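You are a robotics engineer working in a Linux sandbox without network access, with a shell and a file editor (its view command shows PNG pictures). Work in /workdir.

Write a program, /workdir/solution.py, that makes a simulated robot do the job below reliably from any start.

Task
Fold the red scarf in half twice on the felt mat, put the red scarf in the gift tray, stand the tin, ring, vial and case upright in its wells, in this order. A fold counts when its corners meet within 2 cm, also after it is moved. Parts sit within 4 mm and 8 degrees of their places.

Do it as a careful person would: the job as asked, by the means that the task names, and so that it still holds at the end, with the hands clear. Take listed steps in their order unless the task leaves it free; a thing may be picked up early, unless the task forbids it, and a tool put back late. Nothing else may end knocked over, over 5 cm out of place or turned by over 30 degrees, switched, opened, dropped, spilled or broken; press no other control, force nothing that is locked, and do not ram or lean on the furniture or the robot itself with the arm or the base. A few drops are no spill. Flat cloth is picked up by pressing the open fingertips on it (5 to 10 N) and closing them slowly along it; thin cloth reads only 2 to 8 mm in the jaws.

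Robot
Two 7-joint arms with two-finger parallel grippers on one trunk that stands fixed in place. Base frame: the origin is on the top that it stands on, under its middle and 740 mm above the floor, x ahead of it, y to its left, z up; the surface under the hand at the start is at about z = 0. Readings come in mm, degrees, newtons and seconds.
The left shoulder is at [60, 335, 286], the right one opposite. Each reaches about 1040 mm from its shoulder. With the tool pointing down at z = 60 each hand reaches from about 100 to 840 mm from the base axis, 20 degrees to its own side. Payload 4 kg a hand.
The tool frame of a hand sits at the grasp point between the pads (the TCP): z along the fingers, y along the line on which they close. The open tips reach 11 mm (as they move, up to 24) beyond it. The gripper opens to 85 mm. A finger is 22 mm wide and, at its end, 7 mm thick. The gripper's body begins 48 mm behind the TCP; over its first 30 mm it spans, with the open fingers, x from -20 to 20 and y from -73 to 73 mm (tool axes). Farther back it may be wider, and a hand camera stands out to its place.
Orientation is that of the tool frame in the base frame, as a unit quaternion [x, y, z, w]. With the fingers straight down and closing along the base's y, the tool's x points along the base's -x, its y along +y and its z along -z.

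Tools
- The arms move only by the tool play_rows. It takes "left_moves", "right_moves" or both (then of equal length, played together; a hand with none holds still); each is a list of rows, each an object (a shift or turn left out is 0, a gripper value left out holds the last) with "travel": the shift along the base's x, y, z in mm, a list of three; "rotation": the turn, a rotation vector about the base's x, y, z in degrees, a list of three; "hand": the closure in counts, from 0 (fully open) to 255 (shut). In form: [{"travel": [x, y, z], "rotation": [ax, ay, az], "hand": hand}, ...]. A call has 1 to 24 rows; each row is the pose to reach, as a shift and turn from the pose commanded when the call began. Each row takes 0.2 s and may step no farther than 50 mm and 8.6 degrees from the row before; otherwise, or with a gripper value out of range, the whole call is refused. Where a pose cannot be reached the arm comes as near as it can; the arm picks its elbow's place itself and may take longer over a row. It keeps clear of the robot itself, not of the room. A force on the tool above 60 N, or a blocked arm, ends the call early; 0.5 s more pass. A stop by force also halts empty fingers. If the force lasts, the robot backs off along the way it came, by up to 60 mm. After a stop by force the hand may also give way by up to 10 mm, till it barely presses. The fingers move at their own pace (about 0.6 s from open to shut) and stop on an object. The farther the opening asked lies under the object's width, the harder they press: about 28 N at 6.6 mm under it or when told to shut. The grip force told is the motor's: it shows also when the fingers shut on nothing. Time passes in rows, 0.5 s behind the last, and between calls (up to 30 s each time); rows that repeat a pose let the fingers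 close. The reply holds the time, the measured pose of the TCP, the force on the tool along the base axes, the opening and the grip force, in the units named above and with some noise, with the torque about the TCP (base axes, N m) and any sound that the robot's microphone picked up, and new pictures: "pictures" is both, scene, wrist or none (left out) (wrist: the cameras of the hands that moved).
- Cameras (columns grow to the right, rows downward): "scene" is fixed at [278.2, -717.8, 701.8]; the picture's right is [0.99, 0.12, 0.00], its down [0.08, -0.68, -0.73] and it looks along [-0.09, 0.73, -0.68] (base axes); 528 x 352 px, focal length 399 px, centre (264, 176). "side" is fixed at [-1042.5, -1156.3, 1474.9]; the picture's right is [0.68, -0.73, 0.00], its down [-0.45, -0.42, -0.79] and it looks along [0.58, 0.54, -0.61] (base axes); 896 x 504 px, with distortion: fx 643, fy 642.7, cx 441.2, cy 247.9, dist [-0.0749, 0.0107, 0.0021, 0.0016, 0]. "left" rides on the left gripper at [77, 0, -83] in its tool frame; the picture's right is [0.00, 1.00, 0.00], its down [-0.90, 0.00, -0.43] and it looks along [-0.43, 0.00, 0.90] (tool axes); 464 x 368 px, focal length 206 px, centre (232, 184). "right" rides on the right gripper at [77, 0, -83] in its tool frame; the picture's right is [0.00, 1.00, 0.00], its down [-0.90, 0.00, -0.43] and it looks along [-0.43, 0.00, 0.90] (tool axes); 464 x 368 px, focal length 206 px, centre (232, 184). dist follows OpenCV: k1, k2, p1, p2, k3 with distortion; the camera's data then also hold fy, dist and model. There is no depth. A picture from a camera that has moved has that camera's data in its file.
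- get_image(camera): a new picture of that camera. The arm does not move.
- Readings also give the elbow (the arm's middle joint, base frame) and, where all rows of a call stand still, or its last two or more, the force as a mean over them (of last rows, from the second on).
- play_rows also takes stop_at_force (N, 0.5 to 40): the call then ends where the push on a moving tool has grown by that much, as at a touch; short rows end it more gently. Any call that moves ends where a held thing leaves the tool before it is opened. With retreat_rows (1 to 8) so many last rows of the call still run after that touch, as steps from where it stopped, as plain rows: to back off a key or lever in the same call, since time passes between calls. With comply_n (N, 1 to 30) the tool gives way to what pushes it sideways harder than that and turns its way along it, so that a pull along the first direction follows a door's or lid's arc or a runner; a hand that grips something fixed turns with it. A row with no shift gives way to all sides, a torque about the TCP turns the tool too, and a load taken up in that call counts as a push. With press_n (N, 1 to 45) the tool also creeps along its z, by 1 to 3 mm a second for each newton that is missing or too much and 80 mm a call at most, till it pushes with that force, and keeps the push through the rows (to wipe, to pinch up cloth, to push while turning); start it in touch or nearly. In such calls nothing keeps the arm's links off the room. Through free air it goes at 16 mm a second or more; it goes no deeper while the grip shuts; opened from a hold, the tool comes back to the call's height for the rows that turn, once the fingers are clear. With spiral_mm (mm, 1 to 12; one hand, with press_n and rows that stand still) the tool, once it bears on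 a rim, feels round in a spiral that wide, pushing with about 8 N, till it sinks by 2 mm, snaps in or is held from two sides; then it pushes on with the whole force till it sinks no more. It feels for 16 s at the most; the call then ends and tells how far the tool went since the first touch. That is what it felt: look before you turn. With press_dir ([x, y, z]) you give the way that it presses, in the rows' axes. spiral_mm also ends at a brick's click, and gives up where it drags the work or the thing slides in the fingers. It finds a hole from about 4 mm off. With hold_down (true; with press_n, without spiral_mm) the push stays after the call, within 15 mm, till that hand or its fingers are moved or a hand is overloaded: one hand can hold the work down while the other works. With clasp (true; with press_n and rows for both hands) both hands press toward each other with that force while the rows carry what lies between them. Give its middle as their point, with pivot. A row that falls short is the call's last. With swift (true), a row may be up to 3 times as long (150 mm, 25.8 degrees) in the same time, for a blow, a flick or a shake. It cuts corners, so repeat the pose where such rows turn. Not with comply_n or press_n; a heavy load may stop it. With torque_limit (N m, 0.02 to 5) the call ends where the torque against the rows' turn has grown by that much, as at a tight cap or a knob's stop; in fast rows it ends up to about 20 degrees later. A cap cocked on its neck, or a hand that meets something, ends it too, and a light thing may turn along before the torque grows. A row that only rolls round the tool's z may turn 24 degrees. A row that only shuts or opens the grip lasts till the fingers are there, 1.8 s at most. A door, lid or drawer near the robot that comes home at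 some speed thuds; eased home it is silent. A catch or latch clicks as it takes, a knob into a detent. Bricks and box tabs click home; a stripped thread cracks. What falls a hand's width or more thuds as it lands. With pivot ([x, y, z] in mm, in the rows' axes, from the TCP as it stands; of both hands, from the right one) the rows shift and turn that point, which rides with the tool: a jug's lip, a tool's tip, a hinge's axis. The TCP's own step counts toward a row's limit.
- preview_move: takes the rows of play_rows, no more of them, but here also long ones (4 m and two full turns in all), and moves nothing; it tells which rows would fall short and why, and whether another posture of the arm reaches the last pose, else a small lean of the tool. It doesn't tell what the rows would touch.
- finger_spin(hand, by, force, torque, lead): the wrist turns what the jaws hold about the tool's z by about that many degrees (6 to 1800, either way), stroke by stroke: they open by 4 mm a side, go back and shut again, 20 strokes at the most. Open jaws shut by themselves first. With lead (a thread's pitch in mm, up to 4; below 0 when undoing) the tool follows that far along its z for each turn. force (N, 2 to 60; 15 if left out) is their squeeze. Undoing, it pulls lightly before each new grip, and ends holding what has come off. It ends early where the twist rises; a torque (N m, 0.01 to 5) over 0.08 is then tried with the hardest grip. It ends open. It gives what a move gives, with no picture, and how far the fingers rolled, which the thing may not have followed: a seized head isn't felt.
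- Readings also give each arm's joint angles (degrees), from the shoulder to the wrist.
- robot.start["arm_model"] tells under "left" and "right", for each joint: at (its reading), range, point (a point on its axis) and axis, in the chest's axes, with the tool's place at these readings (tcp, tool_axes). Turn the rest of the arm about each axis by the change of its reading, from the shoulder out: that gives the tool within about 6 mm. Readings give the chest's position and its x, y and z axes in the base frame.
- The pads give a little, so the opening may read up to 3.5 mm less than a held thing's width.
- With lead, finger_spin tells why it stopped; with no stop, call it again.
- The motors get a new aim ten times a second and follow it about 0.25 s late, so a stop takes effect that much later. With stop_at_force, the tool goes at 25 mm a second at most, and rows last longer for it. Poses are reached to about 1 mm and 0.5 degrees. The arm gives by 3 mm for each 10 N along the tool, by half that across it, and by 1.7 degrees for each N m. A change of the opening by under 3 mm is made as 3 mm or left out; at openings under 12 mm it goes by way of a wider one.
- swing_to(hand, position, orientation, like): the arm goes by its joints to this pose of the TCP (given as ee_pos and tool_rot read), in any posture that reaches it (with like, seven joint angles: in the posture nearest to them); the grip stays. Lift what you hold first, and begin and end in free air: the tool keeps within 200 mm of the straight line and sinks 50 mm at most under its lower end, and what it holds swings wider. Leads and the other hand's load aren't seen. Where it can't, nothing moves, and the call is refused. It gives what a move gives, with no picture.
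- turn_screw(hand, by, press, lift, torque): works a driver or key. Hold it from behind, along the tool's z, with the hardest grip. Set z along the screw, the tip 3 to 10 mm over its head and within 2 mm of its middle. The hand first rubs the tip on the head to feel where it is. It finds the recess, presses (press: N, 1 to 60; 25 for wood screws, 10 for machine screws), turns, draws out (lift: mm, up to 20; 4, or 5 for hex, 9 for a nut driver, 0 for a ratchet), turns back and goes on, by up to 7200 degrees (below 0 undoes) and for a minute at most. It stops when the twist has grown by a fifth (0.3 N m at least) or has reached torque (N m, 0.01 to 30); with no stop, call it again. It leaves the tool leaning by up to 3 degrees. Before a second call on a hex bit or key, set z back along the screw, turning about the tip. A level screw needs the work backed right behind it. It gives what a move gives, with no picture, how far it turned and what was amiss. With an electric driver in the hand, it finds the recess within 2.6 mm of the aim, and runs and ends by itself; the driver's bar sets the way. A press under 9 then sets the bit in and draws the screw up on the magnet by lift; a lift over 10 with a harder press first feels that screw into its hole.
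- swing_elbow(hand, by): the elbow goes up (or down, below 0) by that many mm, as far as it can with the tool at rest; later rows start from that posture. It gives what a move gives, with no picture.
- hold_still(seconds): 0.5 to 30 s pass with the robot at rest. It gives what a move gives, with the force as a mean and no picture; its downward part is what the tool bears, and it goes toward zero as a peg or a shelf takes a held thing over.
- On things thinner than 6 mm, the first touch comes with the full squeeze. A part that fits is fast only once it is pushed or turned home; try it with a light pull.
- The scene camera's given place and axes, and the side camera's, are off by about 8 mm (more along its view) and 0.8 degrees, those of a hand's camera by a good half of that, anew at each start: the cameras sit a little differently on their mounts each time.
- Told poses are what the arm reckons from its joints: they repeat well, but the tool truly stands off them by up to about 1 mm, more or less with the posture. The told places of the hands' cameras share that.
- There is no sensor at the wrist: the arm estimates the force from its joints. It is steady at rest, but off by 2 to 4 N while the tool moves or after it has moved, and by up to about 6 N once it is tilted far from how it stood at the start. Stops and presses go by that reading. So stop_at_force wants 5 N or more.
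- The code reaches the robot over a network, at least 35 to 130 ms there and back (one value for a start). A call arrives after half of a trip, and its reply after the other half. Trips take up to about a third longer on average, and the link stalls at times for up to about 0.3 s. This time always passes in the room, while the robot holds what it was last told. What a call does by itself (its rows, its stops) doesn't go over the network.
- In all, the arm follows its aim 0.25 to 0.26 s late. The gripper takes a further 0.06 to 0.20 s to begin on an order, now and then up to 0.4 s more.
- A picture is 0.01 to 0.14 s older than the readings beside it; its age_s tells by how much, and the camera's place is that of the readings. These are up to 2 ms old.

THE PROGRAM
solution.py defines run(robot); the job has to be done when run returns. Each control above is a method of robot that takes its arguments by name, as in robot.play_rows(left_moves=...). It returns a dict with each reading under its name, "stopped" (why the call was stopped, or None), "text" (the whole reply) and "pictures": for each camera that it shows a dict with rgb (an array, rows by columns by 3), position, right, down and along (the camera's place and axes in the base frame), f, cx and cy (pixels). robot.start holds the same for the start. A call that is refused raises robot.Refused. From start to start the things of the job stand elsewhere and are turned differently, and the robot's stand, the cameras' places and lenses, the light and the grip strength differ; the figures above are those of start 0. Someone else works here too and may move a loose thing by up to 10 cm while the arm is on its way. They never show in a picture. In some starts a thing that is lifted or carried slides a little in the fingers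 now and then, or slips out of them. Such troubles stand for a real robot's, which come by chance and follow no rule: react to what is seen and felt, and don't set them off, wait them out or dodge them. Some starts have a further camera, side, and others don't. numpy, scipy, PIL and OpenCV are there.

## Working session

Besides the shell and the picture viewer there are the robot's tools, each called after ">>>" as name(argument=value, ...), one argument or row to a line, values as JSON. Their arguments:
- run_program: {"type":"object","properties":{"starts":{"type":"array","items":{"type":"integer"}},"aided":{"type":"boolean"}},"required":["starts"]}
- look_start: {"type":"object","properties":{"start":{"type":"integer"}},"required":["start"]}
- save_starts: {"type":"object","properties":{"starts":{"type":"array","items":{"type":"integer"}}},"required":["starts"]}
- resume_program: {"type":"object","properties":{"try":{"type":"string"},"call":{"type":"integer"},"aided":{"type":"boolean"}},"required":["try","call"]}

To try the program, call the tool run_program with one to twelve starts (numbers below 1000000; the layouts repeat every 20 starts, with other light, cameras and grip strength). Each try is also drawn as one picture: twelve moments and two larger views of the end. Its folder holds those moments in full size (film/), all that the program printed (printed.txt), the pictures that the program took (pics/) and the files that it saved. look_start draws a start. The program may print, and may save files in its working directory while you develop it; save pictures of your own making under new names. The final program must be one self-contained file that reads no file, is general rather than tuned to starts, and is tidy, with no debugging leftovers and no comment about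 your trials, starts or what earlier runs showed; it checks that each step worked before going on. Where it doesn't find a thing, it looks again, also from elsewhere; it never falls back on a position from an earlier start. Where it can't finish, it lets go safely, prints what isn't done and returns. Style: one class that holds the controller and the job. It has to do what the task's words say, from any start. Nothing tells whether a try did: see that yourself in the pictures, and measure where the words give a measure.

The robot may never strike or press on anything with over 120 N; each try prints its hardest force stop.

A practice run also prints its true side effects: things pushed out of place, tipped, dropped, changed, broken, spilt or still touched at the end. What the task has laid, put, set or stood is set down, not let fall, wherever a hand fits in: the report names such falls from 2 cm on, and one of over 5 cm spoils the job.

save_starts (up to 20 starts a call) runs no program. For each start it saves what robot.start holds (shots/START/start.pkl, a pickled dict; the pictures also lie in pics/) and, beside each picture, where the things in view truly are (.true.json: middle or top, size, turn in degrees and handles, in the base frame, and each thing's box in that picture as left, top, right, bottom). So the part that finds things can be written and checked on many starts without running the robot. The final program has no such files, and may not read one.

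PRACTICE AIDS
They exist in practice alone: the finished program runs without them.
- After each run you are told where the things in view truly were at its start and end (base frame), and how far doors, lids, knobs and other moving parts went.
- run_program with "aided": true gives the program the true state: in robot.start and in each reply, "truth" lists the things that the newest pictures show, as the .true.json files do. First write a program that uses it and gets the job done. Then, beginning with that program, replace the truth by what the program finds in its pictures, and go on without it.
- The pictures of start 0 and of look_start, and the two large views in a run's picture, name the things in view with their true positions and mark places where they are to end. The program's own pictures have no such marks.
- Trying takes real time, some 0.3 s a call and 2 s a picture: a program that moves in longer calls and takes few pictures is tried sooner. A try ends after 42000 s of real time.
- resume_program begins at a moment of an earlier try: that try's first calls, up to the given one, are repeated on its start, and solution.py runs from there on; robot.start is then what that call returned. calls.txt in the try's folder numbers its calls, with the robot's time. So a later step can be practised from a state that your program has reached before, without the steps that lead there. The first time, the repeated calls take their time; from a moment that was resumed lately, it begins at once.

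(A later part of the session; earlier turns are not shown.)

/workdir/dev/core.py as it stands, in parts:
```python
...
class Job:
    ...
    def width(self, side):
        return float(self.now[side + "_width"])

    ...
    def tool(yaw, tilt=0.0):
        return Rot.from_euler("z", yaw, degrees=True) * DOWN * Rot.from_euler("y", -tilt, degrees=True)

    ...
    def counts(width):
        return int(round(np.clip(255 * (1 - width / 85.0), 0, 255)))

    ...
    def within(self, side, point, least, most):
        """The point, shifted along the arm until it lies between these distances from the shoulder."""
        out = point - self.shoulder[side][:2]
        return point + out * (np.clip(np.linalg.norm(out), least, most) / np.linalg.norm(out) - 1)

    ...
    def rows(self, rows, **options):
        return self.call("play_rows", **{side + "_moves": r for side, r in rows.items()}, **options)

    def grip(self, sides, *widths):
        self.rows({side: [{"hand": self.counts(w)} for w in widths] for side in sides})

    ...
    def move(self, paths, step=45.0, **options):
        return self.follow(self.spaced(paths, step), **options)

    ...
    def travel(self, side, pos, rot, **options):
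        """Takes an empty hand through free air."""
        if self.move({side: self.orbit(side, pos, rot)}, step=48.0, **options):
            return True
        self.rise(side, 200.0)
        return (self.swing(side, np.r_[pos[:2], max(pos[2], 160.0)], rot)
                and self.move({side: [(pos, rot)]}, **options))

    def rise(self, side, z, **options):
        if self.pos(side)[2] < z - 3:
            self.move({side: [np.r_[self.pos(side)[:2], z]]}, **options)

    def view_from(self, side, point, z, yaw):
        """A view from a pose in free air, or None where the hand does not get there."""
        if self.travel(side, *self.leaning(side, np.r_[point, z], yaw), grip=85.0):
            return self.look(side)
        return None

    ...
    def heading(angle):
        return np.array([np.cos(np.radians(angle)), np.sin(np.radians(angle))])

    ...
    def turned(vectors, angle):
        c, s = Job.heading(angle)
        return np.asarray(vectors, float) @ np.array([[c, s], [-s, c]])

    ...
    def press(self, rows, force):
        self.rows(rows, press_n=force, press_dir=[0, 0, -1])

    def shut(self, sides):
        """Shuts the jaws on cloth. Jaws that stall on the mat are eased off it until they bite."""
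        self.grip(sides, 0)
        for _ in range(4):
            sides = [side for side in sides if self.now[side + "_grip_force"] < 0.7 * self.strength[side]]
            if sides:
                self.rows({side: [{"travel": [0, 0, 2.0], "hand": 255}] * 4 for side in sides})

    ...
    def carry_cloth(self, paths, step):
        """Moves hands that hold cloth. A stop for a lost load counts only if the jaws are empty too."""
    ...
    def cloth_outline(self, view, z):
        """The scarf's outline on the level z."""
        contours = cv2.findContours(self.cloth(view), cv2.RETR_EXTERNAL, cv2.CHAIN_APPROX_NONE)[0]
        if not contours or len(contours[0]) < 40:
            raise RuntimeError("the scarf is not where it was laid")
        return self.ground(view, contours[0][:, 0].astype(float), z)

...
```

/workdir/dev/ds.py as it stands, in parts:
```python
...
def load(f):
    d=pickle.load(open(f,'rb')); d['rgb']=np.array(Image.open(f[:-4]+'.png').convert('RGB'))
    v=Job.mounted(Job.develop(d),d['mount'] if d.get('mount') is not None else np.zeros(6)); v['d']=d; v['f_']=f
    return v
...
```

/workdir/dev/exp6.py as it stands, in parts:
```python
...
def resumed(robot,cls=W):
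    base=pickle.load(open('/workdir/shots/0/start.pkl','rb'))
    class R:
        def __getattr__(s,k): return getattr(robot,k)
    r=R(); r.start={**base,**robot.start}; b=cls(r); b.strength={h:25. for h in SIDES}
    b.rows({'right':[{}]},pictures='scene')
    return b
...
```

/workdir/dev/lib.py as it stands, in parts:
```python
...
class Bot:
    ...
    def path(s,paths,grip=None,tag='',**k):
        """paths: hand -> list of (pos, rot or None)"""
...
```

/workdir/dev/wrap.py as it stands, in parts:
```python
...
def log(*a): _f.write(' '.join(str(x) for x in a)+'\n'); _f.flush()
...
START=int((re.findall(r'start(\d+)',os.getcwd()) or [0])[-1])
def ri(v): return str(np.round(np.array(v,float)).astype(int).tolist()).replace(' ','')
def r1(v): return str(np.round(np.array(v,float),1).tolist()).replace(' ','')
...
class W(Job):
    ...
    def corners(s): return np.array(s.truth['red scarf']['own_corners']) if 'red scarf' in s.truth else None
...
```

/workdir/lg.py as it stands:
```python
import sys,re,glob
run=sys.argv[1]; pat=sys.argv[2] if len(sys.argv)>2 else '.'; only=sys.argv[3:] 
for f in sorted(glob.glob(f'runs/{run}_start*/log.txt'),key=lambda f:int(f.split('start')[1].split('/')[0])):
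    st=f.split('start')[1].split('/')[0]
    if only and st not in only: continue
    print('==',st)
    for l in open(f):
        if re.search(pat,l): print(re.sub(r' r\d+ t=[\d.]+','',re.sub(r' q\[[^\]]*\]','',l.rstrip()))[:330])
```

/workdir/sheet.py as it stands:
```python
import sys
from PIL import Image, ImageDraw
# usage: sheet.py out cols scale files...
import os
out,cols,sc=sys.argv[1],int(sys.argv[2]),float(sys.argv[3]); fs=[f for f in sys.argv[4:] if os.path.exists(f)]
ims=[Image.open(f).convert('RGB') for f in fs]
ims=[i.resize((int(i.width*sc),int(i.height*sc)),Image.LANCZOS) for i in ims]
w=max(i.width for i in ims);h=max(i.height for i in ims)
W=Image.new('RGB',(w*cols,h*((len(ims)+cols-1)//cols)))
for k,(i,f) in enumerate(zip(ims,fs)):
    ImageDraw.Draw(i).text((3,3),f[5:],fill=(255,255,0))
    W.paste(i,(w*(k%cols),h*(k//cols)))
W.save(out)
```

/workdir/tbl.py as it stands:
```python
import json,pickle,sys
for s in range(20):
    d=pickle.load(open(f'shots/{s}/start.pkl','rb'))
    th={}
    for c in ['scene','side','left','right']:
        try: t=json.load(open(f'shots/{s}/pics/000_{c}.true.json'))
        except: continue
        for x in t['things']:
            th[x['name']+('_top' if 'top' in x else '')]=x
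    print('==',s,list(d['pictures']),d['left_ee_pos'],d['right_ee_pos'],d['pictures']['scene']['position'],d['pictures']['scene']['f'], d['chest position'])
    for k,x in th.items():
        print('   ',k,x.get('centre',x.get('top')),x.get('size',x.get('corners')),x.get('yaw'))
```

```bash
cd /workdir && grep -n "def resumed" -A22 dev/exp.py; cat solution.py; for s in 60 61 62 63 64 65 66 67 68 69 70 71; do echo -n "$s: "; grep -E "^\[[0-9]+ (outline_from|fold_again|park)" runs/148_start$s/log.txt | head -8 | awk '{printf "%s%s ",$1,$2}'; echo; done
```

```text
124:def resumed(robot):
125-    base=pickle.load(open('/workdir/shots/0/start.pkl','rb'))
126-    class R:
127-        def __getattr__(s,k): return getattr(robot,k)
128-    r=R(); r.start={**base,**robot.start}; b=X(r); b.inward=135.; b.scarf={h:np.array([400,353,0.]) for h in SIDES}
129-    b.rows({'right':[{}]},pictures='scene')
130-    return b
131-RUN=int(re.findall(r'/(\d+)_start',os.getcwd())[-1])
132-def curl(s,push=6.,path=((4,4),(8,9),(14,14)),lean=2.,F=6.):
133-    tip,mean=s.tipspot(); u=np.r_[s.heading(s.inward),0]; hinge=np.cross(u,UP)
134-    rot=Rot.from_rotvec(-hinge*np.radians(lean))*s.tool(225.)
135-    p=np.r_[tip,MAT]-u*(7+4)-rot.apply(UP)*24
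136-    s.travel('right',p+90*UP,rot,grip=0.); s.state('before',tip)
137-    s.move({'right':[(p+a*UP,rot) for a in (30,1.5)]}); s.press({'right':[{}]*4},F)
138-    inner=s.turned(s.corners()[:,:2]-tip,-s.inward)[:,0].max()
139-    s.press({'right':[{'travel':(u*(4+inner+push)*f).tolist()} for f in (.25,.5,.75,1,1)]},F); s.state('pushed',tip)
140-    s.rows({'right':[{'travel':(u*a+UP*z).tolist()} for a,z in path]}); s.state('curled',tip); s.look('right')
141-    s.move({'right':[s.pos('right')-u*25]}); s.state('left',tip); s.look('right')
142-X.curl=curl
import sys; sys.path.insert(0,'/workdir/dev')
from exp12 import *
def run(robot):
    names=list(V); k=START//20
    L(robot).lab(V,[names[(k+3*i)%10] for i in range(5)])
60: [9park [18park [27park [42fold_again [43fold_again [44outline_from [45outline_from [46fold_again 
61: [9park [18park [27park [42fold_again [43fold_again [44outline_from [45outline_from [46fold_again 
62: [9park [18park [27park [41fold_again [42fold_again [43outline_from [44outline_from [45fold_again 
63: [9park [18park [27park [41fold_again [42fold_again [43outline_from [44outline_from [45fold_again 
64: [9park [18park [27park [41fold_again [42fold_again [43outline_from [44outline_from [45fold_again 
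65: [9park [18park [27park [41fold_again [42fold_again [43outline_from [44outline_from [45fold_again 
66: [8park [17park [26park [40fold_again [41fold_again [42outline_from [43outline_from [44fold_again 
67: [8park [17park [26park [40fold_again [41fold_again [42outline_from [43outline_from [44fold_again 
68: [8park [17park [26park [40fold_again [41fold_again [42outline_from [43outline_from [44fold_again 
69: [8park [17park [26park [40fold_again [41fold_again [42outline_from [43outline_from [44fold_again 
70: [8park [17park [26park [40fold_again [41fold_again [42outline_from [43outline_from [44fold_again 
71: [9park [18park [27park [42fold_again [43fold_again [44outline_from [45outline_from [46fold_again 
```

```bash
cd /workdir && grep -n "def resumed" -A18 dev/exp[2-9].py | tail -24; for s in 60 61 62 63 64 65 66 67 68 69 70 71; do echo -n "$s: "; ls runs/148_start$s/v0[45]*outline_from_right.pkl | sed 's/.*\/v//;s/_out.*//' | tr '\n' ' '; echo; done; head -3 dev/exp7.py
```

```text
dev/exp4.py-18-        bulge,d=rho*HALF*np.sin(np.pi*ph),drift*ph
dev/exp4.py-19-        ahead,up=bulge*s.heading(slope)+(d,lift*d)
dev/exp4.py-20-        path.append((at(ahead,HALF*np.cos(np.pi*ph)+2*ph,z0+up),s.tool(270-(270-yaw1)*ph**ypow,tilt*ph)))
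dev/exp4.py-21-    for k,c in enumerate(np.array_split(np.arange(12),chunks)):
--
dev/exp6.py:3:def resumed(robot,cls=W):
dev/exp6.py-4-    base=pickle.load(open('/workdir/shots/0/start.pkl','rb'))
dev/exp6.py-5-    class R:
dev/exp6.py-6-        def __getattr__(s,k): return getattr(robot,k)
dev/exp6.py-7-    r=R(); r.start={**base,**robot.start}; b=cls(r); b.strength={h:25. for h in SIDES}
dev/exp6.py-8-    b.rows({'right':[{}]},pictures='scene')
dev/exp6.py-9-    return b
dev/exp6.py-10-BASE=[(78,14,166),(65,24,169),(51,32,173),(35,38,177),(18,42,182),(0,43,187),(-17,42,191),(-32,38,194),(-45,34,195),(-55,28,194),(-64,22,188),(-73,17,177)]
dev/exp6.py-11-TAUT=[(89,15,163),(85,27,163),(76,38,165),(62,44,167),(42,45,172),(20,44,180),(0,43,187)]+BASE[6:]
dev/exp6.py-12-def flip(s,path=BASE,k=0.,roll=0.,lead=0.,step=25,chunks=1,endz=20,yawlin=False,name='',peek=False,mid=0.,tail=None,prof=None):
dev/exp6.py-13-    O=s.pos('left')[:2]-[0,HALF]; P=s.corners()[:,:2]-O
dev/exp6.py-14-    def note(t):
dev/exp6.py-15-        Q=s.corners()-np.r_[O,0]; log('R',name,t,'pre',ri(P[0]-P[3]),'C0',ri(Q[0]),'C3-C0',ri(Q[3]-Q[0]),'d1',ri(Q[1,:2]-P[1]),'top',s.truth['red scarf']['top_z'],'w',s.width('left'))
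dev/exp6.py-16-    rows=[]; n=len(path)
dev/exp6.py-17-    for i,(b,e,r) in enumerate(list(path)+[(np.degrees(np.arctan2(y,x)),np.degrees(np.arctan2(z,np.hypot(x,y))),np.linalg.norm([x,y,z])) for x,y,z in (tail or [(0,-162,endz)])]):
dev/exp6.py-18-        p=np.r_[O+r*np.cos(np.radians(e))*s.heading(b),4+r*np.sin(np.radians(e))]
dev/exp6.py-19-        ph=min(1,(i+1)/n); yaw=270-180*ph if yawlin else 180+b
dev/exp6.py-20-        yaw-=lead*np.sin(np.pi*(90-b)/180)
dev/exp6.py-21-        u=np.clip((-b)/60,0,1)
60: 045 053 
61: 045 053 
62: 044 052 
63: 044 052 
64: 044 052 
65: 044 052 
66: 043 051 
67: 043 051 
68: 043 051 
69: 043 051 
70: 043 051 
71: 045 053 
from exp6 import *
def take(s,corner,nudge=38.,rolls=(8,8,0,0),bear=0.,name='',wig=0.,widths=(64,32,12,6),hang=True):
    corner=np.array(corner,float); bearing=135.+bear; inward=s.heading(bearing); side=s.heading(bearing+90)
```

```bash
cd /workdir
cat > dev/exp13.py <<'E'
from exp6 import *
import glob
class S(W):
    def setup(s,src='148'):
        d=pickle.load(open(sorted(glob.glob(f'/workdir/runs/{src}_start{START}/v0[45]*outline_from_right.pkl'))[1],'rb'))
        s.mount['right']=d['mount']; s.insert=d['insert']; s.scarf={h:np.array([400,s.insert[1]+537,0.]) for h in SIDES}
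    def abreast(s,middle,z,angle,half,roll=0.,width=0.):
        """Poses of both hands side by side on a line; they lean apart, and farther where their reach asks."""
        along,across=np.r_[s.heading(angle),0],np.r_[s.heading(angle-90),0]
        tilts,rolls=np.mgrid[10:37,-40:41].reshape(2,-1).astype(float); poses={}
        for side,sign in SIDES.items():
            tip=np.r_[middle,z]+sign*half*along
            t,r=np.radians([sign*tilts,rolls])[...,None]
            wrists=tip+(WRIST+24)*(np.sin(t)*along+np.cos(t)*(np.sin(r)*across+np.cos(r)*UP))
            reach=np.linalg.norm(wrists-s.shoulder[side],axis=1)
            cramp=np.max([NEAR-reach,reach-FAR,(300 if side=='left' else 240)-wrists[:,0],0*reach],0)
            k=np.argmin(100*cramp+(rolls-roll)**2+tilts**2)
            rot=Rot.from_rotvec(along*np.radians(rolls[k]))*s.tool(180+angle,sign*tilts[k])
            poses[side]=(tip-s.tip(width)*rot.apply(UP),rot)
        return poses
    def both(s,stations): 
        P=[s.abreast(*q) for q in stations]; return {h:[p[h] for p in P] for h in SIDES}
    def rel(s,name,turn=0.):
        C=s.corners(); t=s.truth['red scarf']; D=max(np.linalg.norm(C[i]-C[j]) for i in range(4) for j in range(i))
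        P=s.turned(C[:,:2]-C[:,:2].mean(0),-turn)
        log('R',name,ri(P),'z',ri(C[:,2]),'max',round(D),'top',round(t['top_z']),'w',s.width('left'),s.width('right'))
    def spine(s,depth=42.,force=8.,roll=2.5,layroll=25.):
        c=s.corners()[:,:2].mean(0); s.rel('before')
        view=s.view_from('right',s.within('right',c+[-80,130],250,660),200.,180.)
        o=s.cloth_outline(view,12.); top=o[:,1].max(); band=o[np.abs(o[:,1]-top+28)<12]; x0,x1=band[:,0].min(),band[:,0].max()
        e=o[(o[:,1]>top-25)&(o[:,0]>x0+20)&(o[:,0]<x1-15)]; k=np.polyfit(e[:,0],e[:,1],1); angle=np.degrees(np.arctan(k[0]))
        xm=(x0+x1)/2+1; half=(x1-x0)/2-19; apex=np.array([xm,np.polyval(k,xm)])
        log('R spine',ri([x0,x1]),r1(apex),r1(angle),r1(half),'len',round(apex[1]-c[1]))
        n=s.heading(angle+90); W0=depth+8; half=max(half,59.)
        def at(w,above): return (apex+n*(w/2-depth),MAT+3.5+above,angle,half,roll,w)
        for h in ('right','left'):
            pos,rot=s.abreast(*at(W0,90))[h]; s.rise(h,pos[2]); log('R travel',h,s.travel(h,pos,rot,grip=W0))
        log('R down',s.move(s.both([at(W0,20),at(W0,1.5)]),step=25.))
        s.press({h:[{}]*4 for h in SIDES},force); s.rows({h:[{}] for h in SIDES},pictures='both'); s.rel('landed')
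        p0=s.abreast(*at(W0,0))
        s.press({h:[{'hand':s.counts(w),'travel':(s.abreast(*at(w,0))[h][0]-p0[h][0]).tolist()} for w in np.linspace(W0,6,8)[1:]] for h in SIDES},force)
        s.shut(SIDES); s.rows({h:[{}] for h in SIDES},pictures='both'); s.rel('shut')
        g=apex-n*depth; H=215.
        s.carry_cloth(s.both([(g-n*a,z,angle,half,r) for a,z,r in ((0,20,roll),(25,70,0),(55,150,0),(60,H,0))]),25.)
        s.rows({h:[{}]*3 for h in SIDES},pictures='scene'); s.rel('hang')
        ta=s.insert[5]; bay=s.insert[:2]+s.turned([0,BAY],ta); u=s.heading(ta)
        a,b=g-n*60,bay-u*100
        s.carry_cloth(s.both([(a+(b-a)*f+[40*np.sin(np.pi*f),0],H,angle+(90+ta-angle)*min(1,1.3*f),half,layroll*f) for f in np.linspace(0,1,9)[1:]]),30.)
        s.rows({h:[{}]*5 for h in SIDES},pictures='scene'); s.rel('over',90)
        s.carry_cloth(s.both([(bay+u*x,z,90+ta,half,r) for x,z,r in ((-98,175,layroll),(-85,150,layroll),(35,42,layroll),(58,16,layroll*.6))]),20.)
        s.rows({h:[{}] for h in SIDES},pictures='both'); s.rel('laid',-90)
        s.grip(SIDES,12,22); s.move({h:[s.pos(h)+25*UP,s.pos(h)+90*UP] for h in SIDES},step=25.)
        s.rows({h:[{}] for h in SIDES},pictures='both'); s.rel('tray',-90); log('R corners-bay',ri(s.corners()[:,:2].mean(0)-bay))
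E
cat > solution.py <<'E'
import sys; sys.path.insert(0,'/workdir/dev')
from exp13 import *
def run(robot):
    s=resumed(robot,S); s.setup(); s.spine()
E
cd dev && python3 -c "
import os;os.chdir('/tmp');os.makedirs('/tmp/154_start1',exist_ok=True);os.chdir('/tmp/154_start1')
import sys;sys.path.insert(0,'/workdir/dev')
import exp13"
```

```text
(no output)
```

>>> resume_program(
  try="148_start64",
  call=52,
  aided=true,
)

```text
start 64: the program ran to its end; ended at 151 s after 20 calls; force stops 0; side effects: none; picture: runs/154_start64/film.png
truly, at the start (base frame, mm): red scarf middle [400.0, 53.0, 3.0], its own corners [[220.0, 233.0, 3.0], [220.0, -127.0, 3.0], [580.0, -127.0, 3.0], [580.0, 233.0, 3.0]], 100% lying open; felt mat top [460.0, 73.0, 3.0], turned 90.0 degrees; gift tray top [292.0, -338.0, 4.0], turned 90.0 degrees; hair pin tin middle [565.0, -610.0, 13.0], turned 148.0 degrees; wooden scarf ring middle [143.0, -638.0, 13.0], turned 179.0 degrees; glitter vial middle [202.0, -559.0, 21.0], turned -104.0 degrees; brooch case middle [487.0, -625.0, 15.0], turned 161.0 degrees; bare hair stick middle [232.0, -747.0, 22.0], turned -90.0 degrees; bare hair stick middle [232.0, -785.0, 22.0], turned -90.0 degrees; small wicker basket middle [498.0, -391.0, 20.0], turned -91.0 degrees; gift tray middle [292.0, -378.0, 15.0], turned -90.0 degrees; stick rest middle [210.0, -785.0, 11.0], turned -90.0 degrees; bare hair stick middle [232.0, -823.0, 22.0], turned -90.0 degrees; hair stick pattern card middle [619.0, -945.0, 133.0], turned -90.0 degrees; pearl bead middle [260.0, -930.0, 11.0], turned -90.0 degrees
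truly, at the end (base frame, mm): red scarf middle [305.0, -335.0, 10.0], its own corners [[232.0, -245.0, 4.0], [215.0, -260.0, 5.0], [217.0, -248.0, 5.0], [231.0, -256.0, 5.0]], 22% lying open; gift tray top [292.0, -337.0, 4.0], turned 90.0 degrees; hair pin tin middle [565.0, -610.0, 13.0], turned 148.0 degrees; wooden scarf ring middle [143.0, -638.0, 13.0], turned 179.0 degrees; glitter vial middle [202.0, -559.0, 21.0], turned -104.0 degrees; brooch case middle [487.0, -625.0, 15.0], turned 161.0 degrees; gift tray middle [292.0, -377.0, 15.0], turned -90.0 degrees; small wicker basket middle [498.0, -391.0, 20.0], turned -91.0 degrees; bare hair stick middle [232.0, -747.0, 22.0], turned -90.0 degrees; bare hair stick middle [232.0, -785.0, 22.0], turned -90.0 degrees; stick rest middle [210.0, -785.0, 11.0], turned -90.0 degrees; bare hair stick middle [232.0, -823.0, 22.0], turned -90.0 degrees
```

```bash
cd /workdir && python3 lg.py 154 '^R|stop|short' ; ls runs/154_start64 runs/154_start64/film | tr '\n' ' '
```

```text
== 64
R before [[1,-2],[2,5],[2,0],[-5,-2]] z [5,3,4,4] max 10 top 24 w 84.8 85.1
R spine [283,466] [375.8,95.6] 3.9 72.4 len 169
R travel right True
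R travel left True
R down True
R landed [[0,-3],[2,5],[2,0],[-5,-2]] z [5,3,4,4] max 10 top 24 w 50.7 50.7
R shut [[1,0],[2,2],[2,-2],[-5,0]] z [5,3,4,4] max 8 top 25 w 2.0 2.0
R hang [[4,-15],[-2,15],[4,14],[-7,-13]] z [80,70,73,80] max 32 top 228 w 2.0 2.0
R over [[3,-18],[-2,23],[6,11],[-6,-15]] z [82,76,79,83] max 42 top 232 w 2.0 2.0
R laid [[-8,10],[10,-12],[-4,-6],[3,8]] z [4,4,4,5] max 28 top 34 w 2.0 2.0
R tray [[-7,8],[8,-9],[-4,-7],[4,7]] z [4,5,5,5] max 23 top 30 w 22.1 22.1
R corners-bay [-67,85]
runs/154_start64: calls.txt film film.png log.txt pics printed.txt solution.py v001_resumed_scene.pkl v001_resumed_scene.png v003_spine_right.pkl v003_spine_right.png v008_spine_left.pkl v008_spine_left.png v008_spine_right.pkl v008_spine_right.png v008_spine_scene.pkl v008_spine_scene.png v011_spine_left.pkl v011_spine_left.png v011_spine_right.pkl v011_spine_right.png v011_spine_scene.pkl v011_spine_scene.png v013_spine_scene.pkl v013_spine_scene.png v015_spine_scene.pkl v015_spine_scene.png v017_spine_left.pkl v017_spine_left.png v017_spine_right.pkl v017_spine_right.png v017_spine_scene.pkl v017_spine_scene.png v020_spine_left.pkl v020_spine_left.png v020_spine_right.pkl v020_spine_right.png v020_spine_scene.pkl v020_spine_scene.png  runs/154_start64/film: 00_0s.png 01_20s.png 02_38s.png 03_52s.png 04_66s.png 05_83s.png 06_95s.png 07_113s.png 08_123s.png 09_130s.png 10_147s.png 11_151s.png 
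```

```bash
cd /workdir; d=runs/154_start64; python3 sheet.py /tmp/a.png 3 1.0 $d/v003_spine_right.png $d/v008_spine_left.png $d/v011_spine_left.png $d/v013_spine_scene.png $d/v015_spine_scene.png $d/v020_spine_scene.png $d/v017_spine_right.png $d/v020_spine_right.png $d/v020_spine_left.png
```

```text
(no output)
```

View /tmp/a.png

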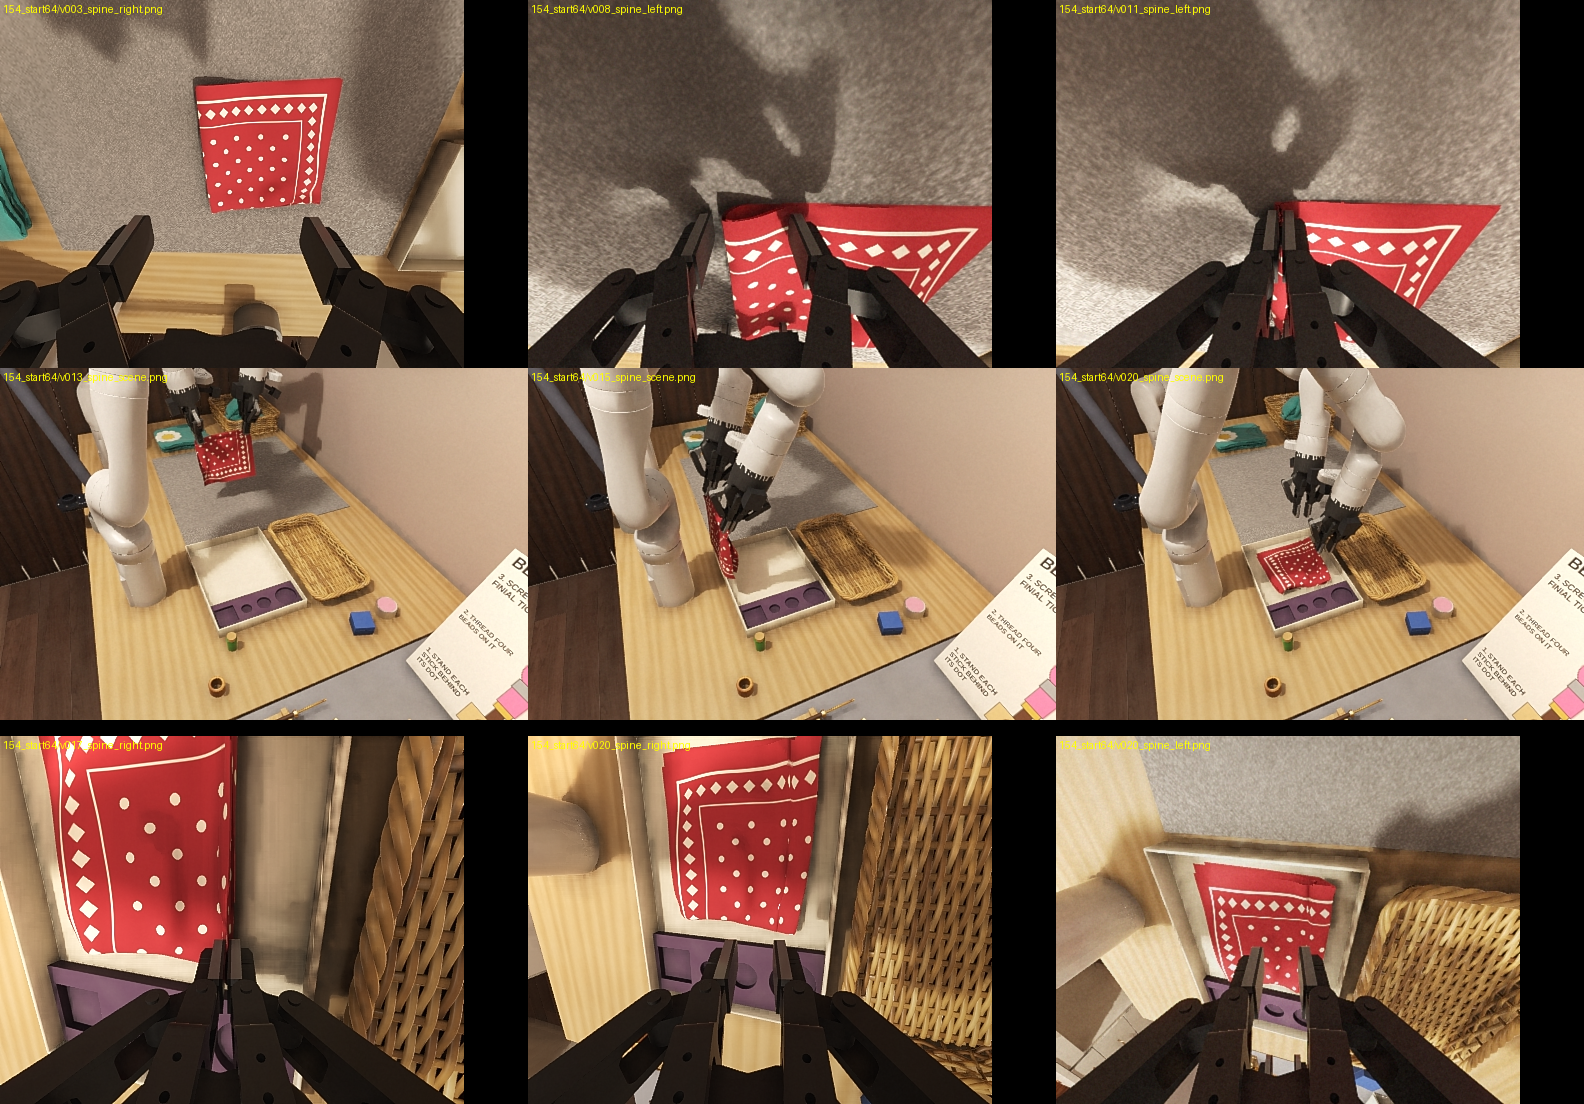

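>>> resume_program(
  try="148_start66",
  call=51,
  aided=true,
)

```text
start 66: the program ran to its end; ended at 156 s after 20 calls; force stops 0; side effects: none; picture: runs/155_start66/film.png
truly, at the start (base frame, mm): red scarf middle [400.0, -47.0, 3.0], its own corners [[220.0, 133.0, 3.0], [220.0, -227.0, 3.0], [580.0, -227.0, 3.0], [580.0, 133.0, 3.0]], 100% lying open; felt mat top [460.0, -27.0, 3.0], turned 90.0 degrees; gift tray top [292.0, -438.0, 4.0], turned 90.0 degrees; hair pin tin middle [269.0, -767.0, 13.0], turned 86.0 degrees; wooden scarf ring middle [412.0, -722.0, 13.0], turned 141.0 degrees; glitter vial middle [91.0, -730.0, 21.0], turned -140.0 degrees; brooch case middle [123.0, -661.0, 15.0], turned 90.0 degrees; bare hair stick middle [232.0, -847.0, 22.0], turned -90.0 degrees; bare hair stick middle [232.0, -885.0, 22.0], turned -90.0 degrees; stick rest middle [210.0, -885.0, 11.0], turned -90.0 degrees; bare hair stick middle [232.0, -923.0, 22.0], turned -90.0 degrees; gift tray middle [292.0, -478.0, 15.0], turned -90.0 degrees
truly, at the end (base frame, mm): red scarf middle [301.0, -434.0, 8.0], its own corners [[229.0, -345.0, 4.0], [213.0, -352.0, 5.0], [216.0, -344.0, 5.0], [222.0, -356.0, 5.0]], 22% lying open; felt mat top [460.0, -27.0, 3.0], turned 90.0 degrees; gift tray top [292.0, -438.0, 4.0], turned 90.0 degrees; hair pin tin middle [269.0, -767.0, 13.0], turned 86.0 degrees; wooden scarf ring middle [412.0, -722.0, 13.0], turned 141.0 degrees; glitter vial middle [91.0, -730.0, 21.0], turned -140.0 degrees; brooch case middle [123.0, -661.0, 15.0], turned 90.0 degrees; gift tray middle [292.0, -478.0, 15.0], turned -90.0 degrees; small wicker basket middle [496.0, -487.0, 20.0], turned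 -90.0 degrees; bare hair stick middle [232.0, -847.0, 22.0], turned -90.0 degrees; bare hair stick middle [232.0, -885.0, 22.0], turned -90.0 degrees; stick rest middle [210.0, -885.0, 11.0], turned -90.0 degrees; bare hair stick middle [232.0, -923.0, 22.0], turned -90.0 degrees
```

>>> resume_program(
  try="148_start65",
  call=52,
  aided=true,
)

```text
start 65: the program ran to its end; ended at 158 s after 20 calls; force stops 0; side effects: none; picture: runs/156_start65/film.png
truly, at the start (base frame, mm): red scarf middle [400.0, 353.0, 3.0], its own corners [[220.0, 533.0, 3.0], [220.0, 173.0, 3.0], [580.0, 173.0, 3.0], [580.0, 533.0, 3.0]], 100% lying open; felt mat top [460.0, 373.0, 3.0], turned 90.0 degrees; gift tray top [292.0, -37.0, 4.0], turned 90.0 degrees; hair pin tin middle [571.0, -369.0, 13.0], turned -5.0 degrees; wooden scarf ring middle [125.0, -100.0, 13.0], turned -146.0 degrees; glitter vial middle [258.0, -361.0, 21.0], turned -35.0 degrees; brooch case middle [419.0, -350.0, 15.0], turned 14.0 degrees; small wicker basket middle [527.0, -110.0, 20.0], turned -92.0 degrees; gift tray middle [292.0, -77.0, 15.0], turned -90.0 degrees; bare hair stick middle [232.0, -446.0, 22.0], turned -90.0 degrees
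truly, at the end (base frame, mm): red scarf middle [304.0, -42.0, 11.0], its own corners [[233.0, 46.0, 4.0], [201.0, 15.0, 4.0], [200.0, 33.0, 4.0], [223.0, 33.0, 4.0]], 24% lying open; felt mat top [460.0, 373.0, 3.0], turned 90.0 degrees; gift tray top [292.0, -37.0, 4.0], turned 90.0 degrees; hair pin tin middle [571.0, -369.0, 13.0], turned -5.0 degrees; wooden scarf ring middle [125.0, -100.0, 13.0], turned -146.0 degrees; glitter vial middle [258.0, -361.0, 21.0], turned -35.0 degrees; brooch case middle [419.0, -350.0, 15.0], turned 14.0 degrees; gift tray middle [292.0, -77.0, 15.0], turned -90.0 degrees; small wicker basket middle [527.0, -110.0, 20.0], turned -92.0 degrees; bare hair stick middle [232.0, -446.0, 22.0], turned -90.0 degrees; bare hair stick middle [232.0, -484.0, 22.0], turned -90.0 degrees; stick rest middle [210.0, -485.0, 11.0], turned -90.0 degrees; bare hair stick middle [232.0, -522.0, 22.0], turned -90.0 degrees
```

>>> resume_program(
  try="148_start69",
  call=51,
  aided=true,
)

```text
start 69: the program ran to its end; ended at 149 s after 20 calls; force stops 0; side effects: none; picture: runs/157_start69/film.png
truly, at the start (base frame, mm): red scarf middle [350.0, -97.0, 3.0], its own corners [[170.0, 83.0, 3.0], [170.0, -277.0, 3.0], [530.0, -277.0, 3.0], [530.0, 83.0, 3.0]], 100% lying open; felt mat top [410.0, -77.0, 3.0], turned 90.0 degrees; gift tray top [242.0, -488.0, 4.0], turned 90.0 degrees; hair pin tin middle [11.0, -748.0, 13.0], turned 102.0 degrees; wooden scarf ring middle [230.0, -786.0, 13.0], turned 176.0 degrees; glitter vial middle [86.0, -677.0, 21.0], turned -39.0 degrees; brooch case middle [464.0, -746.0, 15.0], turned -91.0 degrees; small wicker basket middle [462.0, -536.0, 20.0],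 turned -96.0 degrees; gift tray middle [242.0, -528.0, 15.0], turned -90.0 degrees; folded teal t-shirt middle [295.0, 318.0, 31.0], turned -89.0 degrees; folded teal t-shirt middle [305.0, 322.0, 10.0], turned -91.0 degrees
truly, at the end (base frame, mm): red scarf middle [245.0, -498.0, 16.0], its own corners [[201.0, -405.0, 4.0], [146.0, -442.0, 16.0], [131.0, -457.0, 30.0], [173.0, -452.0, 17.0]], 23% lying open; felt mat top [410.0, -77.0, 3.0], turned 90.0 degrees; gift tray top [242.0, -488.0, 4.0], turned 90.0 degrees; hair pin tin middle [11.0, -748.0, 13.0], turned 102.0 degrees; wooden scarf ring middle [230.0, -786.0, 13.0], turned 176.0 degrees; glitter vial middle [86.0, -677.0, 21.0], turned -39.0 degrees; brooch case middle [464.0, -746.0, 15.0], turned -91.0 degrees; gift tray middle [242.0, -528.0, 15.0], turned -90.0 degrees; small wicker basket middle [462.0, -536.0, 20.0], turned -96.0 degrees; bare hair stick middle [182.0, -897.0, 22.0], turned -90.0 degrees; bare hair stick middle [182.0, -935.0, 22.0], turned -90.0 degrees; stick rest middle [160.0, -935.0, 11.0], turned -90.0 degrees; bare hair stick middle [182.0, -973.0, 22.0], turned -90.0 degrees
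```

```bash
cd /workdir && for r in 155 156 157; do python3 lg.py $r '^R|stop|short'; done
```

```text
== 66
R before [[2,-2],[0,3],[4,1],[-6,-3]] z [4,3,4,4] max 10 top 26 w 85.2 85.2
R spine [281,466] [374.7,56.6] 4.0 73.2 len 171
R travel right True
R travel left True
R down True
R landed [[3,-2],[-1,3],[3,1],[-6,-3]] z [4,3,4,4] max 10 top 24 w 51.1 51.1
R shut [[6,3],[-2,-1],[2,1],[-6,-3]] z [5,3,4,4] max 13 top 24 w 2.0 2.0
R hang [[4,0],[-4,1],[6,1],[-6,-1]] z [77,65,70,72] max 14 top 226 w 2.0 2.0
R over [[6,1],[-3,0],[3,1],[-5,-2]] z [79,72,72,74] max 12 top 233 w 2.0 2.0
R laid [[-4,9],[3,-7],[-5,-4],[7,2]] z [4,5,5,5] max 17 top 32 w 2.0 2.0
R tray [[-4,9],[3,-7],[-5,-4],[7,2]] z [4,5,5,5] max 17 top 22 w 22.0 22.0
R corners-bay [-72,88]
== 65
R before [[1,2],[-4,0],[3,-6],[1,4]] z [5,3,4,4] max 10 top 39 w 85.3 85.3
R spine [281,465] [373.8,324.9] 3.0 73.1 len 172
R travel right True
R travel left True
R down True
R landed [[0,2],[-4,1],[3,-6],[0,3]] z [5,3,4,4] max 10 top 29 w 50.8 50.8
R shut [[0,3],[-4,-1],[4,-7],[0,4]] z [4,3,4,4] max 11 top 34 w 1.9 1.9
R hang [[11,-7],[-18,7],[-1,6],[9,-7]] z [78,49,50,77] max 43 top 238 w 1.9 1.9
R over [[10,-7],[-17,8],[-1,6],[9,-6]] z [81,57,57,83] max 39 top 239 w 1.9 1.9
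R laid [[-15,23],[17,-17],[-1,-15],[-1,10]] z [4,4,4,4] max 51 top 42 w 1.9 1.9
R tray [[-14,19],[17,-13],[-1,-14],[-1,9]] z [4,4,4,4] max 45 top 29 w 21.9 21.9
R corners-bay [-79,69]
== 69
R before [[4,1],[0,1],[-1,-6],[-2,4]] z [5,3,4,4] max 10 top 26 w 85.2 85.2
R spine [286,469] [378.1,12.4] 6.4 72.5 len 169
R travel right True
R travel left True
R down True
R landed [[4,1],[0,1],[-1,-6],[-2,3]] z [5,3,4,4] max 9 top 27 w 51.3 51.3
R shut [[4,2],[0,0],[0,-6],[-2,4]] z [5,3,4,4] max 10 top 26 w 1.5 2.1
R hang [[24,-20],[-6,16],[-12,16],[-6,-10]] z [75,51,42,57] max 60 top 225 w 1.5 2.1
R over [[23,-25],[4,16],[-14,21],[-14,-12]] z [81,61,41,56] max 71 top 229 w 1.5 2.1
R laid [[-34,38],[4,-17],[18,-32],[13,10]] z [5,16,31,16] max 91 top 44 w 1.5 2.1
R tray [[-34,38],[3,-17],[18,-32],[13,10]] z [4,16,30,17] max 91 top 44 w 21.6 21.9
R corners-bay [-80,48]
```

```bash
cd /workdir; python3 lg.py 148 'buckle|take_corners|plough|shut|left_behind|stow_scarf|^R (lifted|flip|tray)' 65 | cut -c1-250; ls runs/148_start65/v0[5-7]*.png runs/148_start60/v0[5-7]*.png
```

```text
== 65
[37 shut ] l[401.1,517.9,28.3] F[1,1,6] w1.6 g32 r[402.3,191.7,28.5] F[1,1,8] w1.6 g32 S[[237,535,3],[238,175,3],[564,173,3],[563,533,3]] top18 op0.93
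R flip [[-1,8],[-6,6],[1,-1],[-1,9]] z [5,3,4,4] max 10 top 39 op 0.24
[53 buckle ] r[449.2,162.1,60.7] F[0,1,0] w64.5 g0
[54 buckle ] r[449.8,162.7,28.4] F[1,1,-1] w64.5 g0
[55 buckle ] r[425.8,187.0,27.0] F[3,-1,5] w64.8 g1 S[[449,170,5],[456,158,3],[454,157,3],[452,164,4]] top38 op0.25
[56 plough ] r[416.3,198.2,26.5] F[3,-1,6] w65.1 g3 S[[439,185,8],[445,172,3],[443,170,3],[443,174,3]] top38 op0.25
[57 buckle ] r[433.3,178.1,45.4] F[0,1,0] w64.5 g0 S[[444,173,5],[448,169,3],[445,169,4],[451,168,4]] top38 op0.25 stopped in row 3 (right hand): the held thing left the tool; the commanded pose is now the measured one
[58 buckle ] r[449.5,162.7,27.2] F[0,1,1] w64.5 g0
[59 take_corners ] r[452.0,160.6,23.4] F[-1,-6,10] w65.9 g4 S[[444,173,5],[448,169,3],[445,169,4],[451,168,4]] top39 op0.25
[60 plough ] r[395.7,221.3,29.2] F[2,-2,13] w4.3 g2 S[[417,230,40],[403,215,3],[395,218,4],[398,221,5]] top42 op0.19
[61 shut ] r[395.3,221.7,29.2] F[2,-1,11] w2.4 g32 S[[416,228,40],[402,215,3],[394,219,5],[397,222,5]] top42 op0.19
[62 take_corners ] r[353.3,259.1,74.0] F[0,1,-2] w2.4 g32 S[[374,267,85],[359,253,46],[352,256,49],[355,260,50]] top87 op0.14
[63 left_behind ] r[353.2,259.1,74.3] F[0,1,-2] w2.4 g31 S[[373,267,85],[359,253,46],[352,256,50],[355,260,50]] top87 op0.14
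R lifted 0 w2.4 [[13,8],[-1,-6],[-8,-3],[-5,1]] z [85,46,50,50] max 44 top 87 op 0.14
[64 stow_scarf ] r[309.9,301.4,269.5] F[0,-1,-1] w2.4 g32 S[[330,309,282],[317,299,241],[310,301,245],[313,304,246]] top283 op0.1
[65 stow_scarf ] r[197.4,53.4,269.9] F[1,0,0] w2.4 g32 S[[218,61,281],[203,48,242],[196,51,246],[199,54,246]] top283 op0.09
[66 stow_scarf ] r[197.7,54.0,270.1] F[1,1,0] w2.4 g32 S[[218,62,281],[204,48,242],[196,51,245],[200,55,246]] top283 op0.09
[67 stow_scarf ] r[316.6,-66.4,31.4] F[0,1,-1] w2.4 g32 S[[337,-60,42],[322,-73,4],[315,-69,7],[318,-66,7]] top48 op0.19
[68 stow_scarf ] r[316.5,-66.3,31.6] F[0,1,-1] w25.7 g0 S[[339,-69,32],[322,-75,4],[316,-71,7],[321,-69,5]] top43 op0.2
[69 stow_scarf ] r[309.3,-59.5,110.1] F[0,-1,-1] w25.7 g0 S[[344,-73,27],[322,-75,4],[316,-71,7],[321,-69,6]] top43 op0.2
[70 stow_scarf ] r[284.8,-33.7,221.0] F[0,0,0] w85.3 g0 S[[343,-73,27],[322,-75,4],[316,-71,7],[321,-69,6]] top43 op0.2
[71 stow_scarf ] r[284.7,-33.9,220.7] F[0,-1,0] w85.3 g0
R tray [[18,-1],[-4,-3],[-10,1],[-4,3]] z [27,4,7,6] max 34 top 43 op 0.2
runs/148_start60/v053_outline_from_right.png
runs/148_start60/v065_left_behind_right.png
runs/148_start60/v073_stow_scarf_right.png
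runs/148_start60/v075_study_wells_right.png
runs/148_start60/v077_study_wells_right.png
runs/148_start65/v052_outline_from_right.png
runs/148_start65/v063_left_behind_right.png
runs/148_start65/v071_stow_scarf_right.png
runs/148_start65/v073_study_wells_right.png
runs/148_start65/v075_study_wells_right.png
runs/148_start65/v078_search_right.png
```

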